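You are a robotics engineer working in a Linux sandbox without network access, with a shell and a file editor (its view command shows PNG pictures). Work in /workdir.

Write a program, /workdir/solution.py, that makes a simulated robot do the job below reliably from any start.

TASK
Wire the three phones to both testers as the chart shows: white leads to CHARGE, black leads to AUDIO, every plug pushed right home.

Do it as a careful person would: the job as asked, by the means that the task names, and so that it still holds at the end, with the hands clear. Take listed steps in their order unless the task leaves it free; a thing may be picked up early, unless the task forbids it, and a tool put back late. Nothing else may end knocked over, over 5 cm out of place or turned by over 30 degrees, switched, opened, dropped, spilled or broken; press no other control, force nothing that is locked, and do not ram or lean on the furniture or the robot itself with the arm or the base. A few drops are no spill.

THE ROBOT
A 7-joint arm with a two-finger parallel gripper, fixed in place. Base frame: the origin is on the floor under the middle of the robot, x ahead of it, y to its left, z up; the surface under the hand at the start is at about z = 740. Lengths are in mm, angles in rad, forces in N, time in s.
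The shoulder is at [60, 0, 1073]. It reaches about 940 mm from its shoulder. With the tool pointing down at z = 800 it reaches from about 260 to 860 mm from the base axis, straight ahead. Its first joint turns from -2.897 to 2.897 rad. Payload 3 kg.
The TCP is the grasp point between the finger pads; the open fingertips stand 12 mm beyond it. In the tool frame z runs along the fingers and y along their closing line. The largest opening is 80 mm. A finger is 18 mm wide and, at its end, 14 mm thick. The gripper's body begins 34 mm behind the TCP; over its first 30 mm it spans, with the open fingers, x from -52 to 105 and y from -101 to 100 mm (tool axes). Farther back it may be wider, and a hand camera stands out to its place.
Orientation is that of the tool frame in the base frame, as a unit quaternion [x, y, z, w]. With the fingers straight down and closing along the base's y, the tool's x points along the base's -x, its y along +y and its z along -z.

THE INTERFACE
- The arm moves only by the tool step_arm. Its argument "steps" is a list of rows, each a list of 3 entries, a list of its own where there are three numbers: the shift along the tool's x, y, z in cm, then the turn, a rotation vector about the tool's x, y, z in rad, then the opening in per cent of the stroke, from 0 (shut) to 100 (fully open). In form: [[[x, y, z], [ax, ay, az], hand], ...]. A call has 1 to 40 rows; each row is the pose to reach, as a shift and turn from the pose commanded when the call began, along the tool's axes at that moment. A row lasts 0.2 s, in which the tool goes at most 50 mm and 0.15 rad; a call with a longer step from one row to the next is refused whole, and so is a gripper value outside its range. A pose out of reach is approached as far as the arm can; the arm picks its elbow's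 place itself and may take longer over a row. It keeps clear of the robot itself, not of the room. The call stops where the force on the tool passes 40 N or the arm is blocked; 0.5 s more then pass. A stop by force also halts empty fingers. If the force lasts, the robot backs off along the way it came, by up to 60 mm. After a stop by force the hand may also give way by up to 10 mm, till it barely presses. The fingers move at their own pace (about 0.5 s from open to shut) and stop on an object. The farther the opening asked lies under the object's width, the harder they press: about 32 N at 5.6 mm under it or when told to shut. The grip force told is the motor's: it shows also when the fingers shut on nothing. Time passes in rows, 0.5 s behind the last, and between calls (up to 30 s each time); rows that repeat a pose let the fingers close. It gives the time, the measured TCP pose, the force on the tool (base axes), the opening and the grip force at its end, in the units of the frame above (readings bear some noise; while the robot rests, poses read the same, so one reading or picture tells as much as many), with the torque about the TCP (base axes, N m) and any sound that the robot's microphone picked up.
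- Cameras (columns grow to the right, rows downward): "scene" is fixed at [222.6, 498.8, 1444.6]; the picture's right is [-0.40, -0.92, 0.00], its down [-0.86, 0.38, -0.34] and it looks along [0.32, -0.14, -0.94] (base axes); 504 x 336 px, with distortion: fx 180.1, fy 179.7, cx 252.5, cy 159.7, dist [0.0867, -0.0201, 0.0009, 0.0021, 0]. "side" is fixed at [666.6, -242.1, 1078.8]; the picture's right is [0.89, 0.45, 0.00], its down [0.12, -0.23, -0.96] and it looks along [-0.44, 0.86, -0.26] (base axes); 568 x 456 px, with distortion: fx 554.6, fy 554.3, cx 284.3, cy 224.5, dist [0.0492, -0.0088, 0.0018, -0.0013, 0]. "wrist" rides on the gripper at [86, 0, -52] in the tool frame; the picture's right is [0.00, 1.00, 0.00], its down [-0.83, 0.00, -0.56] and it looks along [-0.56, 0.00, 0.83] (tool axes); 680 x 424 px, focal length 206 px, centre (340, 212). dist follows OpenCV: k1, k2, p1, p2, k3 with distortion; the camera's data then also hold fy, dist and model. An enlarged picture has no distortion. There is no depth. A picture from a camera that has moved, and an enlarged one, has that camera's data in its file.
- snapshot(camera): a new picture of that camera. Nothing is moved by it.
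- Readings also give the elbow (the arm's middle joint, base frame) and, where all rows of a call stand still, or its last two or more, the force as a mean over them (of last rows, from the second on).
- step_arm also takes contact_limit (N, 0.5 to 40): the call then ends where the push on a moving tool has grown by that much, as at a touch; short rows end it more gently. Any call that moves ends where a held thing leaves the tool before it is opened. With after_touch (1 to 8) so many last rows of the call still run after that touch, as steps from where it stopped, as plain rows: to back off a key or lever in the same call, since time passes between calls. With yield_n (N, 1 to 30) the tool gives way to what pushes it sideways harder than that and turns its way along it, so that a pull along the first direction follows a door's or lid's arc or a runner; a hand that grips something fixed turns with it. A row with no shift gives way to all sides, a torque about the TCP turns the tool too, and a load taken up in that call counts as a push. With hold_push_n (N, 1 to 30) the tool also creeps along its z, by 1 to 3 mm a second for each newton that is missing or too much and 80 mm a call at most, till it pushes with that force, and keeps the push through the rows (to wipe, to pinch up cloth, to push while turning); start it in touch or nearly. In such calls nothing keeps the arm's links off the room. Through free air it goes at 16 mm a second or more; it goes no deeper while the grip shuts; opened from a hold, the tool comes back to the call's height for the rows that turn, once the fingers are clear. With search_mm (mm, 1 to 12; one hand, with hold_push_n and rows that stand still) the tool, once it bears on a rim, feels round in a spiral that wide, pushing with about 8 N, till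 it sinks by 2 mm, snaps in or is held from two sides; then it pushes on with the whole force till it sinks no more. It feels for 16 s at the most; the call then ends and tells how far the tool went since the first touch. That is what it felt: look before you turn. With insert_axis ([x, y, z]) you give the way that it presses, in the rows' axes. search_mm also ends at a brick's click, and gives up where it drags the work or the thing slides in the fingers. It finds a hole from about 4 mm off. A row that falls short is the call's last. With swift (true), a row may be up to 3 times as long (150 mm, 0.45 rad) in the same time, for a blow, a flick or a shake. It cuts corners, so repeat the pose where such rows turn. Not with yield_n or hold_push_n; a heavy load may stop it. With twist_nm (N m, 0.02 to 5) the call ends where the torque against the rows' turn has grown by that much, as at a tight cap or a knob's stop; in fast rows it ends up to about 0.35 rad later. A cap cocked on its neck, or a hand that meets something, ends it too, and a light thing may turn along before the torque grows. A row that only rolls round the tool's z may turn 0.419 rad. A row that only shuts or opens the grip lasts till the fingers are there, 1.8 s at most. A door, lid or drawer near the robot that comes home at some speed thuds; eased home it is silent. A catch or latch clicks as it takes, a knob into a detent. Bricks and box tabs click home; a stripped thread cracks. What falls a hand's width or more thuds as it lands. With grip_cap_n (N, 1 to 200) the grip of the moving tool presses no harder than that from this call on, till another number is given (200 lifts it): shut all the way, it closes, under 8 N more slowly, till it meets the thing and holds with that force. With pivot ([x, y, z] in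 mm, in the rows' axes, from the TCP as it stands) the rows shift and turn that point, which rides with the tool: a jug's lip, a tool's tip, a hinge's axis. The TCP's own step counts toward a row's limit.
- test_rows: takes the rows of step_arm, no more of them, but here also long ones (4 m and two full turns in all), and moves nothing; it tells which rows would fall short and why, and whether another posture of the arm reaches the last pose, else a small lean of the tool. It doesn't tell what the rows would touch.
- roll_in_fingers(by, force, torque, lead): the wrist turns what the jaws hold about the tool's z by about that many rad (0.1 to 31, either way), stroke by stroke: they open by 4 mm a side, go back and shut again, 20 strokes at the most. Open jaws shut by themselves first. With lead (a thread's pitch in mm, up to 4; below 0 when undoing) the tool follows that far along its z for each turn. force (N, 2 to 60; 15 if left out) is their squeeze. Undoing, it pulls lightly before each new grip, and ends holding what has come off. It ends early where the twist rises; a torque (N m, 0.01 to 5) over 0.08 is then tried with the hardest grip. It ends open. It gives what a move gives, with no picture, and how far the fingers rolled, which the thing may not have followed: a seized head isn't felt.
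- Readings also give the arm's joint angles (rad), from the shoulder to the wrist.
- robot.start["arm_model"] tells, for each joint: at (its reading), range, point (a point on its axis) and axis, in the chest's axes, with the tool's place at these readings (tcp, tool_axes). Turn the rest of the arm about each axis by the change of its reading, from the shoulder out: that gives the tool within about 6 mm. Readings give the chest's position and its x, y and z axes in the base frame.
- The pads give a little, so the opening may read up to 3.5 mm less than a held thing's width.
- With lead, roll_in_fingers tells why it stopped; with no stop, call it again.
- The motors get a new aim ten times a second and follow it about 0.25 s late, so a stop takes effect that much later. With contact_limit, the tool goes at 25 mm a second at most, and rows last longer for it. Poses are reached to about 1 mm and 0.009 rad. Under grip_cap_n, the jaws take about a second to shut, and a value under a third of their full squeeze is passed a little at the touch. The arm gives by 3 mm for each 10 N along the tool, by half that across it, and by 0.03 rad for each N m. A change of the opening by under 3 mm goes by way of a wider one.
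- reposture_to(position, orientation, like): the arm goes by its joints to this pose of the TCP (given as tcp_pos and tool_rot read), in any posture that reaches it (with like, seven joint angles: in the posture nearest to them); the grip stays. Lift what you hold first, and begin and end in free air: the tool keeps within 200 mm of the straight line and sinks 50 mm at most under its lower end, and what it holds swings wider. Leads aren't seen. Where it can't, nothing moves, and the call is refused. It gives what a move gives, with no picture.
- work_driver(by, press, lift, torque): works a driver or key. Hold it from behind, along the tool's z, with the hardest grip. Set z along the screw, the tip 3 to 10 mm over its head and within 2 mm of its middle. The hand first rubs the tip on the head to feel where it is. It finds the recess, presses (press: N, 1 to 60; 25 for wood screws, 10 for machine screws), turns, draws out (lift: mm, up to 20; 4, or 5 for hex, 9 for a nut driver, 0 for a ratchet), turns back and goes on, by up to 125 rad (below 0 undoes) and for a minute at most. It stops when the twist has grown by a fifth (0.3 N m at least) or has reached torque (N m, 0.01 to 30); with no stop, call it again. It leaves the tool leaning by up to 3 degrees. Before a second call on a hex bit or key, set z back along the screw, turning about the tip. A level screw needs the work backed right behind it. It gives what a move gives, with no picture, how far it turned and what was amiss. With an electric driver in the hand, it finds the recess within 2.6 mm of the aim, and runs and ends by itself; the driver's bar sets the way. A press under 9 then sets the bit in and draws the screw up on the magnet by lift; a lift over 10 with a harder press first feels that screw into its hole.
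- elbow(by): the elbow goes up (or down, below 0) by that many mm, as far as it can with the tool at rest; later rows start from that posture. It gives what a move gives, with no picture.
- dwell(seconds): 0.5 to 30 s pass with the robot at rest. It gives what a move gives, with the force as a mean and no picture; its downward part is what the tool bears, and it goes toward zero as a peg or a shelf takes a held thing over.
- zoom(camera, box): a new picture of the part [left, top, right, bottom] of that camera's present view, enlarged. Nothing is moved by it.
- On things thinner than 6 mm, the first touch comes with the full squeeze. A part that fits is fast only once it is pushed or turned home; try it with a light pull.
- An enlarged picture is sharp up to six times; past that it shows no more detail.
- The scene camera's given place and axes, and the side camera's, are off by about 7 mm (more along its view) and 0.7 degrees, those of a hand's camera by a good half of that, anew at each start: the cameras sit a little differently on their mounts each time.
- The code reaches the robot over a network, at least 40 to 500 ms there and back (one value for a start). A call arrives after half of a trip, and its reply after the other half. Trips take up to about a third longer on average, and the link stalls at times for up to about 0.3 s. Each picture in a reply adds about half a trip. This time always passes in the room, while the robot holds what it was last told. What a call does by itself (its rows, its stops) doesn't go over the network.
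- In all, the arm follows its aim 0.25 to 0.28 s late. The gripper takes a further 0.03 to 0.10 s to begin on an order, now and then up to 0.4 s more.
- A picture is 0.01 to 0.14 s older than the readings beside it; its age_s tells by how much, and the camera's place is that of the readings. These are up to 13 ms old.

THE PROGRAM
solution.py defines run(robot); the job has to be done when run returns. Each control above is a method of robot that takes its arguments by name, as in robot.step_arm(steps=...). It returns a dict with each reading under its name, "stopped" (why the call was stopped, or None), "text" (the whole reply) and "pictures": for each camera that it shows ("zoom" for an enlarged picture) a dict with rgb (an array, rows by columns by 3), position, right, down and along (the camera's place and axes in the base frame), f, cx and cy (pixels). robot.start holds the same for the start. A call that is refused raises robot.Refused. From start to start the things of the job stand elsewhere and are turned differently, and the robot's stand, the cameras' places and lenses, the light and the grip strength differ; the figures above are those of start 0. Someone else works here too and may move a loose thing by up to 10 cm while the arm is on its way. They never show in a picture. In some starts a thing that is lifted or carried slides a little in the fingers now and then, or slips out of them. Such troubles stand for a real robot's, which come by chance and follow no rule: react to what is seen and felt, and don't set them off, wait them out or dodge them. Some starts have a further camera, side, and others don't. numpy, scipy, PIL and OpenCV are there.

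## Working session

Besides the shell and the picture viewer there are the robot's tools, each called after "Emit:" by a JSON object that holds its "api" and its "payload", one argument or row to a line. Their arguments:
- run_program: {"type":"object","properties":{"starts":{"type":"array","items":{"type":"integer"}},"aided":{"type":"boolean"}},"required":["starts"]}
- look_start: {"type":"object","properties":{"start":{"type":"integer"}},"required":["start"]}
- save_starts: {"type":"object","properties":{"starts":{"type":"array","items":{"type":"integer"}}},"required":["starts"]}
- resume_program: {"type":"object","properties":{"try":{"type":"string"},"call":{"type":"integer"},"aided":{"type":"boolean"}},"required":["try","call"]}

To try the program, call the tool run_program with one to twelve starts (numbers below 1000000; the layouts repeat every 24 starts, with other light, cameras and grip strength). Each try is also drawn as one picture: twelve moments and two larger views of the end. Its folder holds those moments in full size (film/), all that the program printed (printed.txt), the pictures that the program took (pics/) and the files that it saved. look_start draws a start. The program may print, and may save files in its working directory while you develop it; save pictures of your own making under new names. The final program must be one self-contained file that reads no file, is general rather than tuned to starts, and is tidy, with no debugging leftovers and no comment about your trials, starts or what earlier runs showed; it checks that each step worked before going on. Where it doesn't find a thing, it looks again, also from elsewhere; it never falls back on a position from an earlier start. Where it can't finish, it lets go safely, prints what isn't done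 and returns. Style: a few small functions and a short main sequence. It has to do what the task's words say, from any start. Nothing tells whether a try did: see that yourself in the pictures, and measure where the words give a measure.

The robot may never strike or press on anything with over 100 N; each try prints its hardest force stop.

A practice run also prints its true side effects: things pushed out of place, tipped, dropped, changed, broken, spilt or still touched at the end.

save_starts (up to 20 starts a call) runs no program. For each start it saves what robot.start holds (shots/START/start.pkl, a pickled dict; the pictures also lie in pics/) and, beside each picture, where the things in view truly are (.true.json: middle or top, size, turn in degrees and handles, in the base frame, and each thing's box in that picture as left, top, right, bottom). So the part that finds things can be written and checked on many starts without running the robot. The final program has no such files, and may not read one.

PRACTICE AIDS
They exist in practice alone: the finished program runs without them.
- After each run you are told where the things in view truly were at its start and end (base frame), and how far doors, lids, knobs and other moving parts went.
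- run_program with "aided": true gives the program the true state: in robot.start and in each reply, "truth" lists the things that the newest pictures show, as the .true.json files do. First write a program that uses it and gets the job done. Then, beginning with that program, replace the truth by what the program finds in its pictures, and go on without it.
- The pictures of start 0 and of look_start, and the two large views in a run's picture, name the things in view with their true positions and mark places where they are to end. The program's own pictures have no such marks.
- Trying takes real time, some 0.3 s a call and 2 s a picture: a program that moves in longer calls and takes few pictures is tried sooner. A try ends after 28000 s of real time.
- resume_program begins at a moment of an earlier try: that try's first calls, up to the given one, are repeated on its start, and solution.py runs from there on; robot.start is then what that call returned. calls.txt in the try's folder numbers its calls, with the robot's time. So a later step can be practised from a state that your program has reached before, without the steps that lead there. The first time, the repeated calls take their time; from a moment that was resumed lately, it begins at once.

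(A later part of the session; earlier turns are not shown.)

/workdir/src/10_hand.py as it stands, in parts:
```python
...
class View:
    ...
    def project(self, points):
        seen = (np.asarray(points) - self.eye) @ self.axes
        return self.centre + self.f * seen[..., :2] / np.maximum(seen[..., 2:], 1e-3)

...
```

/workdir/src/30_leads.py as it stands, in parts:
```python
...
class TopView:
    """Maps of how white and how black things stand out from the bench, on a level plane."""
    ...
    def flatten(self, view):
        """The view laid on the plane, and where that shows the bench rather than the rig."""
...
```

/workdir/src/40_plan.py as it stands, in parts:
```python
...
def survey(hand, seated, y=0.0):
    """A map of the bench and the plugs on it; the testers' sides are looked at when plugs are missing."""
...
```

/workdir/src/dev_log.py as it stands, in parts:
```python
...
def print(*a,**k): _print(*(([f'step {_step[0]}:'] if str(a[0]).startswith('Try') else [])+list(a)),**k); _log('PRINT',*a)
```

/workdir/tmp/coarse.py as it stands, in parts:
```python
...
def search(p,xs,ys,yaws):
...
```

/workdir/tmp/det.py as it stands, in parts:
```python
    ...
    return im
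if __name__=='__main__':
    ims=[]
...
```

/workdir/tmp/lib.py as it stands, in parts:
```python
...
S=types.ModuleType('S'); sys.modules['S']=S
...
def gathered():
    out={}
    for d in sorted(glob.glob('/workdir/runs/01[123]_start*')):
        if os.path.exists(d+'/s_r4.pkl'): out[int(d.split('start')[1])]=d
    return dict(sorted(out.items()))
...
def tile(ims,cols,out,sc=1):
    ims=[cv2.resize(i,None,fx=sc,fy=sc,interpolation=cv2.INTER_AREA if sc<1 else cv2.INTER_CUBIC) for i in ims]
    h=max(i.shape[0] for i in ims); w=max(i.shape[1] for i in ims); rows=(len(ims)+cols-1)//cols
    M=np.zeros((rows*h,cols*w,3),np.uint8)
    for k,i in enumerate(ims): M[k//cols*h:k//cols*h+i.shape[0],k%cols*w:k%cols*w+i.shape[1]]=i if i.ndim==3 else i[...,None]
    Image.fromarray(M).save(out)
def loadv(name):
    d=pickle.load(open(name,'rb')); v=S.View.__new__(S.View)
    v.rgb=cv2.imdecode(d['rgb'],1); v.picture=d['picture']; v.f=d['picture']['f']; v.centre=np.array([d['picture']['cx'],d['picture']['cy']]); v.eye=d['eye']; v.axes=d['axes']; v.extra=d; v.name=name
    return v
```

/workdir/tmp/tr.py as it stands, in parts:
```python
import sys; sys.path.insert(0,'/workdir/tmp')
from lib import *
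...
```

```bash
cd /workdir && awk '/===== step 12 /,/===== step 13 /' runs/015_start20/log.txt | grep -v TEXT| cut -c1-130;  awk '/===== step 4[89] /,/===== step 60 /' runs/015_start20/log.txt | grep -E '^(\*\*|==|!!|PRINT)' | cut -c1-130 | head -70; grep -n "40 N\|passed" runs/015_start20/log.txt | cut -c1-200 | head; head -20 runs/015_start20/log.txt | cut -c1-150
```

```text
===== step 12 seated [j-110] [j-24] [s3] [j-230] [s89] [j-166] [w166] [j-198] [j62] [w230] y 0
309 t463 step_a n7  pos [-133.9    0.7  230.5] h-0 F [-0.8  0.1 -0.2] gap 0.0 J [ 0.6  0.2  0.4  2.  -0.   1.2  0.3]  
** survey 2.6s w(-87,292,29|96) s(-74,250,26|98) 
** leads 0.4s w(-87,292,29|96)~s(-74,250,26|98)
** move w(-87,292,29|96) -> [w198]
315 t470 step_a n10  pos [-64.1 266.8 132.3] h-0 F [0.4 0.3 0. ] gap 0.0 J [ 1.1  0.9  0.4  1.2 -0.2  1.3  0.7]  
** exact w(-87,291,25|100) [-87.4 291.4] clutter 0.0  TRUE wide front [-86.8 291.4] z5.4 h26 tilt90
** plug_in lean 0
317 t473 step_a n8  pos [-98.  285.9  21.5] h25 F [ 0.2  0.2 -0.3] gap 22.8 J [ 1.1  1.   0.4  1.5 -0.5  0.8  0.5]  
318 t474 step_a n3  pos [-99.8 285.   23.6] h25 F [ 0.3 -0.1 -0.4] gap 22.8 J [ 1.1  0.9  0.4  1.5 -0.5  0.8  0.5]  
319 t476 step_a n4 {'contact_limit': 3} pos [-100.   284.9   13.7] h25 F [ 0.7 -0.1  0.5] gap 22.8 J [ 1.1  1.   0.4  1.5 -0.5  0.
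320 t478 step_a n5  pos [-100.   284.9   13.7] h25 F [0.2 0.  0. ] gap 15.1 J [ 1.1  1.   0.4  1.5 -0.5  0.7  0.5]  
** gripped  TRUE wide front [-86.8 291.4] z5.4 h26 tilt90
322 t480 step_a n4  pos [-99.4 283.8  64.1] h25 F [ 1.1 -0.6 -0.9] gap 15.1 J [ 1.1  0.9  0.4  1.6 -0.4  0.8  0.5]  
323 t483 step_a n11  pos [-26.8 197.6  45.2] h0 F [-0.2 -0.4  0.1] gap 15.1 J [ 1.   0.9  0.3  1.5 -0.3  0.8  0.7]  
324 t484 step_a n3  pos [-25.2 198.2  44.1] h0 F [ 0.  -0.1  0.2] gap 15.1 J [ 1.   0.9  0.3  1.5 -0.3  0.8  0.7]  
325 t486 step_a n3  pos [-26.8 197.8  45.2] h0 F [-0.1  0.   0.1] gap 15.1 J [ 1.   0.9  0.3  1.5 -0.3  0.8  0.7]  
326 t487 step_a n3  pos [-26.  197.1  44.5] h0 F [-0.2 -0.1 -0. ] gap 15.1 J [ 1.   0.9  0.3  1.5 -0.3  0.8  0.7]  
327 t488 step_a n3  pos [-25.6 199.   44.2] h0 F [-0.1 -0.1  0.1] gap 15.1 J [ 1.   0.9  0.3  1.5 -0.3  0.8  0.7]  
** ready: front at [-11.5   1.1  -0.6]  TRUE wide front [-10.7 198.6] z36.4 h-0 tilt90
329 t490 step_a n8 {'contact_limit': 5} pos [-20.  198.   44.4] h0 F [ 1.1 -0.8  0.2] gap 15.1 J [ 1.   0.9  0.3  1.5 -0.3  0.8  0
330 t493 step_a n9 {'contact_limit': np.float64(18.06037130843128)} pos [-14.  198.4  44.7] h0 F [ 0.1 -1.2  0.5] gap 15.1 J [ 1. 
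331 t495 step_a n5 {'contact_limit': np.float64(17.070264361052626)} pos [-13.9 198.5  44.6] h0 F [-0.4 -1.3  0.3] gap 15.1 J [ 1.
** pushed, out -0.13
332 t496 step_a n1  pos [-14.  198.4  44.5] h0 F [0.4 0.3 0.1] gap 15.1 J [ 1.1  0.9  0.3  1.4 -0.3  0.8  0.7]  
333 t497 step_a n3  pos [-14.9 198.5  44.4] h0 F [-3.  -1.4  1.1] gap 21.3 J [ 1.1  0.9  0.3  1.4 -0.3  0.8  0.7]  
334 t498 step_a n2  pos [-14.4 197.4 100.4] h0 F [-0.1  0.5 -0.7] gap 22.0 J [ 1.   0.8  0.3  1.5 -0.3  0.9  0.7]  
335 t500 step_a n4  pos [ 10.3 197.5 151.8] h0 F [-0.2  0.   0.5] gap 0.2 J [ 1.   0.8  0.3  1.3 -0.3  1.   0.6]  
** seat [w198] 0.0  TRUE wide front [  0.6 198.6] z36.4 h-0 tilt90
===== step 13 seated [j-110] [j-24] [s3] [j-230] [s89] [j-166] [w166] [j-198] [j62] [w230] [w198] y 0
===== step 48 seated [j-110] [j-24] [s3] [j-230] [s89] [j-166] [w166] [j-198] [j62] [w230] [w198] y 0
** survey 3.2s s(-77,63,-17|97) extra
** seat [j-110] -0.3  TRUE black front [   1.2 -109.7] z36.4 h-0 tilt91
** seat [j-24] 0.4  TRUE black front [  0.5 -22.7] z36.4 h-0 tilt90
** seat [s3] None  TRUE black front [  0.5 -22.7] z36.4 h-0 tilt90
** seat [j-230] 0.0  TRUE black front [   1.2 -229.9] z36.4 h-0 tilt90
** seat [s89] 0.1  TRUE slim front [ 0.8 90.4] z36.4 h-0 tilt91
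** seat [j-166] 0.4  TRUE black front [   0.5 -165.6] z36.4 h-0 tilt90
** seat [w166] 0.4  TRUE wide front [  0.6 166.1] z35.4 h-0 tilt94
** seat [j-198] 0.5  TRUE black front [   1.2 -229.9] z36.4 h-0 tilt90
** seat [j62] -0.5  TRUE slim front [ 0.8 90.4] z36.4 h-0 tilt91
** seat [w230] 1.2  TRUE wide front [ -0.1 231. ] z35.4 h-4 tilt92
PRINT step 48: push again ('wide', 230.0) 1.2
** ready: front at [-1.2  0.   0. ]  TRUE wide front [ -0.1 230.6] z35.4 h1 tilt92
** pushed, out 0.26
** seat [w230] 0.4  TRUE wide front [  1.3 230.4] z36.4 h-0 tilt92
** seat [w198] 0.7  TRUE wide front [  0.6 198. ] z36.4 h4 tilt89
** leads 0.7s s(-77,63,-17|97)~[w198]
** move s(-77,63,-17|97) -> [s-83]
** exact s(-76,63,-17|99) [-76.5  63.4] clutter 0.0  TRUE slim front [-76.1  64.6] z4.4 h-17 tilt90
** plug_in lean 0
** gripped  TRUE slim front [-76.1  64.6] z5.4 h-17 tilt90
** ready: front at [-10.4   0.2   0.4]  TRUE slim front [ -9.9 -82.8] z37.4 h-0 tilt90
** pushed, out -0.71
** seat [s-83] 0.0  TRUE slim front [  0.7 -83.5] z36.4 h-0 tilt90
===== step 49 seated [j-110] [j-24] [j-230] [s89] [j-166] [w166] [j-198] [j62] [w230] [w198] [s-83] y 0
** survey 3.9s s(-164,101,-174|59) 
** leads 0.4s 
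!! next_move: no lead was found for the open links
PRINT Trying again: no lead was found for the open links
===== step 50 seated [j-110] [j-24] [j-230] [s89] [j-166] [w166] [j-198] [j62] [w230] [w198] [s-83] y -90
** survey 4.0s s(-146,98,-17|53) 
** leads 0.4s s(-146,98,-17|53)~[w230]
** move s(-146,98,-17|53) -> [s3]
** exact s(-142,98,-10|30) [-141.9   98.4] clutter 144.67871  TRUE slim front [-141.4  102.9] z4.4 h2 tilt90
** drag
PRINT step 50: drag s(-142,98,-10|30)
** gripped  TRUE slim front [-142.1  100.4] z4.4 h-0 tilt90
===== step 51 seated [j-110] [j-24] [j-230] [s89] [j-166] [w166] [j-198] [j62] [w230] [w198] [s-83] y 0
** survey 3.6s s(-232,17,-55|90) 
** leads 0.4s s(-232,17,-55|90)~[w230]
** move s(-232,17,-55|90) -> [s3]
** exact s(-232,17,-56|93) [-231.9   16.8] clutter 0.0  TRUE slim front [-230.9   18.6] z4.4 h-55 tilt90
** plug_in lean 0
** gripped  TRUE slim front [-232.    17.6] z5.4 h-57 tilt89
** ready: front at [-10.7   0.8  -0.1]  TRUE slim front [-12.    4.1] z37.4 h-0 tilt89
** pushed, out -1.84
** seat [s3] -0.2  TRUE slim front [0.7 2.7] z36.4 h-0 tilt90
** seat [w230] 0.0  TRUE wide front [  1.3 230.4] z36.4 h-0 tilt91
** seat [w198] 0.7  TRUE wide front [ -0.1 198.3] z36.4 h2 tilt90
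** seat [w166] 0.7  TRUE wide front [  0.6 166.1] z35.4 h-0 tilt93
** seat [s89] 0.1  TRUE slim front [ 0.8 90.4] z36.4 h-0 tilt91
** seat [s3] 0.0  TRUE slim front [0.7 2.7] z36.4 h-0 tilt90
** seat [s-83] 0.1  TRUE slim front [  0.7 -83.5] z36.4 h-0 tilt90
** seat [j62] -0.6  TRUE slim front [ 0.8 90.4] z36.4 h-0 tilt91
** seat [j-24] -0.1  TRUE black front [  1.2 -24.7] z36.4 h1 tilt90
** seat [j-110] -0.4  TRUE black front [   0.5 -110.3] z36.4 h1 tilt90
** seat [j-166] -0.1  TRUE black front [   0.5 -165.6] z36.4 h-0 tilt90
** seat [j-198] 0.1  TRUE black front [   1.2 -229.9] z36.4 h-0 tilt90
** seat [j-230] 0.0  TRUE black front [   1.2 -229.9] z36.4 h-0 tilt90
PRINT All twelve plugs are home.
296:263 t396 step_a n4 {'contact_limit': 3} pos [-86.1 -53.1  13.9] h-18 F [0.6 0.4 0.5] gap 14.9 J [ 0.7  0.6  0.2  2.1 -0.3  0.4  0.7] stopped in row 4: the force on the tool passed its limit at 40 
1 t3 step_a n13  pos [ 370.9  282.5 1059. ] h42 F [ 0.3 -0.4  0.2] gap 80.3 J [ 1.1 -0.4 -0.4  2.5 -0.2  1.   0.1]  
3 t8 step_a n8  pos [-130.8   -0.9  260. ] h-0 F [ 0.5  0.5 -0.5] gap 80.3 J [ 1.3 -0.  -0.2  2.3 -0.1  0.7  0.4]  
5 t14 step_a n10  pos [-69.9 195.6  84.7] h0 F [ 0.4  0.5 -0.3] gap 80.3 J [ 1.5  0.6 -0.2  2.  -0.2  0.3  0.7]  
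7 t17 step_a n8  pos [-61.6 146.6  90. ] h34 F [ 0.2 -0.1  0. ] gap 80.3 J [ 1.1  0.6  0.2  1.9 -0.1  0.5 -0.1]  
9 t20 step_a n12  pos [-57.   80.9 105.1] h-28 F [-0.   0.4 -0. ] gap 80.3 J [ 1.2  0.6 -0.   1.9  0.1  0.8  0.7]  
11 t24 step_a n12  pos [-56.6 -83.5 105.1] h32 F [ 0.1 -0.2  0.2] gap 80.3 J [ 0.9  0.5  0.   2.  -0.1  0.8 -0.4]  
13 t27 step_a n12  pos [ -64.1 -149.5   89.8] h-32 F [ 0.2 -0.  -0.3] gap 80.3 J [ 0.9  0.5 -0.1  2.1  0.1  0.6  0.4]  
15 t30 step_a n8  pos [ -70.1 -197.5   84.2] h0 F [ 0.2 -0.2  0.2] gap 80.3 J [ 0.7  0.4  0.   2.3  0.1  0.2 -0.2]  
** frame [406.2  561.34 738.56] [-1.64  0.9  -5.37] [ 0.06 -0.42  0.07] [-641.92 -151.89  334.54]
17 t32 step_a n1  pos [ -66.9 -197.5  100.1] h2 F [ 0.3 -0.  -0.4] gap 80.3 J [ 0.7  0.4  0.   2.3  0.1  0.2 -0.2]  
18 t34 step_a n9  pos [-160.2    1.9  230. ] h0 F [-0.4  0.4  0.1] gap 80.3 J [ 1.  -0.1  0.1  2.5 -0.2  0.5  0.5]  
** links [(('wide', 166.0), ('slim', 89.0)), (('wide', 230.0), ('slim', 3.0)), (('wide', 198.0), ('slim', -83.0)), (('jack', -198.0), ('jack', 62.0)),
===== step 1 seated  y 0
20 t37 step_a n6  pos [-131.3    0.9  232.5] h0 F [-0.1 -0.3  0.2] gap 0.0 J [1.  0.2 0.1 2.  0.1 1.2 0.2]  
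** survey 2.5s w(-94,67,-6|99) w(-84,146,-8|96) w(-87,292,29|95) s(-98,25,-6|99) s(-73,104,-4|96) s(-74,249,22|96) j(-57,-86,0|95) j(-58,-128,0|94) j(
** leads 3.1s w(-94,67,-6|99)~s(-98,25,-6|99) w(-84,146,-8|96)~s(-73,104,-4|96) w(-87,292,29|95)~s(-74,249,22|96) j(-57,-86,0|95)~j(-58,-128,0|94) j(-
** move w(-94,67,-6|99) -> [w230]
26 t46 step_a n6  pos [-78.6  70.  130.8] h-0 F [ 0.6  0.1 -0.2] gap 0.0 J [1.1 0.6 0.  1.8 0.1 1.  0.3]  
** exact w(-94,67,-6|100) [-93.6  67.2] clutter 0.0  TRUE wide front [-92.9  67.3] z5.4 h-6 tilt90
** plug_in lean 0
```

```bash
cd /workdir && cat > tmp/sv.py <<'E'
import sys; sys.path.insert(0,'/workdir/tmp')
from lib import *
def mosaic(d,step,low=(-380,-400),high=(60,400),cell=1.0):
    top=S.TopView(low,np.array(high),cell); M=np.zeros((*top.size[::-1],3),np.uint8); got=np.zeros(M.shape[:2],bool)
    for f in sorted(glob.glob(f'{d}/v{step:02d}_*survey.pkl')):
        v=loadv(f); rgb,shown=top.flatten(v); allin=rgb.sum(2)>0
        px=v.project(np.stack([*np.meshgrid(top.low[0]+np.arange(top.size[0])*cell,top.low[1]+np.arange(top.size[1])*cell),np.full(M.shape[:2],4.)],-1))
        ins=((px>=0)&(px<S.PICTURE-1)).all(-1)&~got; M[ins]=rgb[ins]; got|=ins
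    return np.ascontiguousarray(M.transpose(1,0,2)[::-1,::-1])
if __name__=='__main__':
    out,cols,sc=sys.argv[1],int(sys.argv[2]),float(sys.argv[3]); ims=[]
    for a in sys.argv[4:]:
        d,steps=a.split(':'); d=glob.glob('/workdir/runs/'+d)[0]
        for s in steps.split(','):
            m=mosaic(d,int(s)); cv2.putText(m,f'{os.path.basename(d)}:{s}',(3,20),0,0.6,(255,0,255),2); ims.append(m)
    tile(ims,cols,out,sc)
E
python tmp/sv.py tmp/a.png 2 0.9 015_start20:1,5,6,12,13,30,31,32
```

```text
(no output)
```

View /workdir/tmp/a.png

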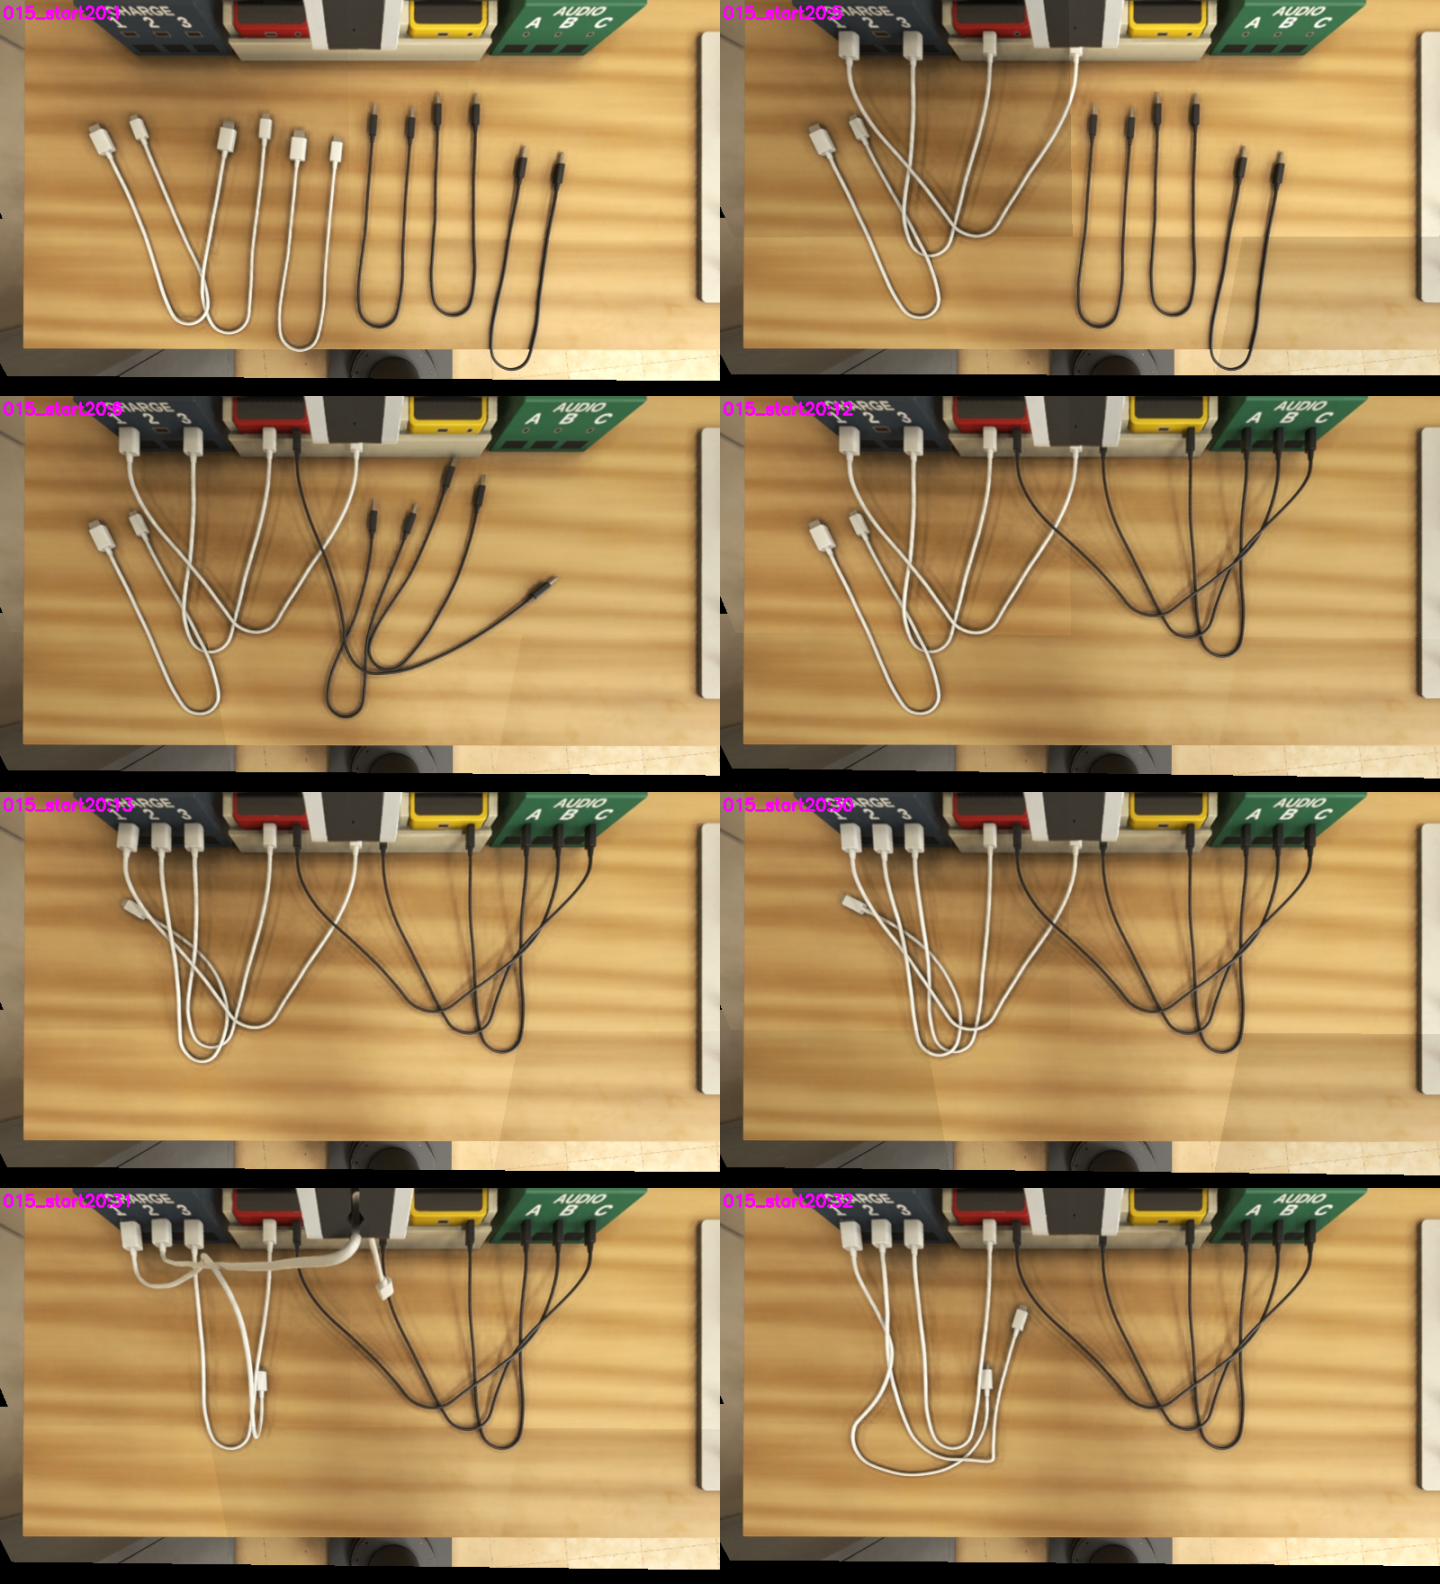

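```bash
cd /workdir && python - <<'E'
import re,numpy as np
L=open('runs/015_start20/log.txt').read().split('\n')
seqs=[];cur=[]
for l in L:
    m=re.match(r'\d+ t\d+ step_a n(\d+) (.*)pos \[(.*?)\]',l)
    if m:
        p=np.array(m[3].split(),float)
        if m[1]=='3' and not m[2].strip(): cur.append(p)
        else: cur=[p]
    if l.startswith('** ready') and len(cur)>1:
        e=np.array(re.search(r'\[(.*?)\]',l)[1].split(),float); t=cur[-1]-[0,e[1],e[2]]
        seqs.append(np.array(cur)[:,1:]-t[1:])
for s in seqs: print(' '.join(str(np.round(x,1)) for x in s))
a=np.vstack([s[:-1] for s in seqs]).ravel(); b=np.vstack([s[1:] for s in seqs]).ravel()
print(np.polyfit(a,b,1),a.std(),b.std())
E
sed -n 20,36p runs/015_start20/log.txt | cut -c1-600 | grep -v '^\*\*' | cut -c1-420 | head -8; cat runs/015_start20/calls.txt | head -5; ls runs/015_start20/pics | wc -l; du -sh runs; df -h /workdir | tail -1
```

```text
[-1.6 -0.9] [0.7 0.2] [-0.1  0.3] [0.7 0.1] [0.7 0.2]
[ 0.  -0.6] [0.1 0.6] [-0.1 -0.6] [0.  0.6] [0.3 0.5]
[1.4 0.2] [0.1 0.3] [-0.6 -0.6] [0.7 0.5] [-0.6 -0.7]
[-0.8  0.1] [0.1 0.2]
[-0.7  1.2] [-0.5 -0.9] [0.2 0.4] [-0.7 -0.7] [0.  0.3]
[1.  0.1] [0.4 0.1] [-1.5 -0.1] [0.5 0. ] [0.1 0.2]
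[-0.7 -0.1] [ 1.  -0.4] [-0.1  0.3] [ 0.8 -0.5] [-0.5 -0.7]
[-1.5  0.2] [ 0.3 -0.6] [-0.4  0.3] [0.3 0.5] [0.1 0.3]
[-0.3  0.4] [ 0.3 -0.7] [-0.1  0.4] [-0.8 -0.3] [ 1.1 -0.6]
[ 0.8 -0.7] [-0.3  0.3] [0.3 0.3] [-0.2 -0.8] [0.2 0.4]
[-0.4 -0.7] [0.5 0.4] [0.4 0.4] [-1.   0.3] [ 0.8 -0.1]
[-0.37677508  0.02829738] 0.6078506814358854 0.5093898205619033
28 t48 step_a n7  pos [-107.5   68.    23.6] h-6 F [ 0.1  0.1 -0.2] gap 23.2 J [ 1.2  0.6 -0.   2.1  0.   0.4  0.5]  
29 t50 step_a n4 {'contact_limit': 3} pos [-107.9   69.    13.6] h-6 F [0.3 0.6 1.4] gap 23.2 J [ 1.2  0.6 -0.   2.1  0.   0.4  0.5] stopped in row 4: the force on the tool changed by as much as was asked; the commanded pose now lies on the row's line, as far along as the tool got 
   TEXT clock: 50.2 | tcp_pos: [281.1, 533.8, 752.2] | tool_rot: [-0.332, 0.943, 0.0, -0.001] | force: [-0.2, 0.6, 1.4] | moment: [-0.03, -0.03, 0.01] | finger_gap: 23.2 | gripper_force: 0.2 | joint angles: [1.183, 0.648, -0.003, 2.07, 0.009, 0.426, 0.496] | elbow: [154.7, 234.8, 1271.4] | joints allow a turn about the tool's z of: [2.269, -4.887] | chest position: [-0.1, -0.1, 1073.1] | chest axes: [[1.0, 0.0, 0.0],
30 t52 step_a n5  pos [-108.    69.    13.6] h-6 F [0.1 0.1 0.1] gap 15.0 J [ 1.2  0.6 -0.   2.1  0.   0.4  0.5]  
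32 t54 step_a n4  pos [-107.3   69.3   66.2] h-6 F [ 0.2  0.2 -0.4] gap 15.0 J [ 1.2  0.5 -0.   2.1  0.   0.5  0.5]  
33 t57 step_a n14  pos [-26.6 230.1  44.3] h0 F [ 0.2  0.  -0.4] gap 15.0 J [ 1.3  0.9  0.   1.4 -0.   0.8  0.6]  
35 t60 step_a n8 {'contact_limit': 5} pos [-20.  230.5  44.1] h0 F [ 2.4 -0.3 -0.7] gap 15.0 J [ 1.3  0.9  0.   1.4 -0.   0.8  0.6] stopped in row 6: the force on the tool changed by as much as was asked; the commanded pose now lies on the row's line, as far along as the tool got 
   TEXT clock: 59.7 | tcp_pos: [229.0, 710.1, 782.7] | tool_rot: [-0.383, 0.924, 0.001, 0.001] | force: [1.9, 1.5, -0.7] | moment: [-0.03, -0.01, 0.01] | finger_gap: 15.0 | gripper_force: 38.7 | joint angles: [1.304, 0.944, 0.042, 1.379, -0.047, 0.815, 0.576] | elbow: [135.6, 291.8, 1187.6] | joints allow a turn about the tool's z of: [1.745, -4.538] | chest position: [-0.1, -0.1, 1073.1] | chest axes: [[1.0, 0.0, 0.
1 3.3 s step_arm
2 3.5 s snapshot
3 8.0 s step_arm
4 8.2 s snapshot
5 14.0 s step_arm
1048
858M	runs
/dev/vda        252G  2.3G   79G   3% /
```

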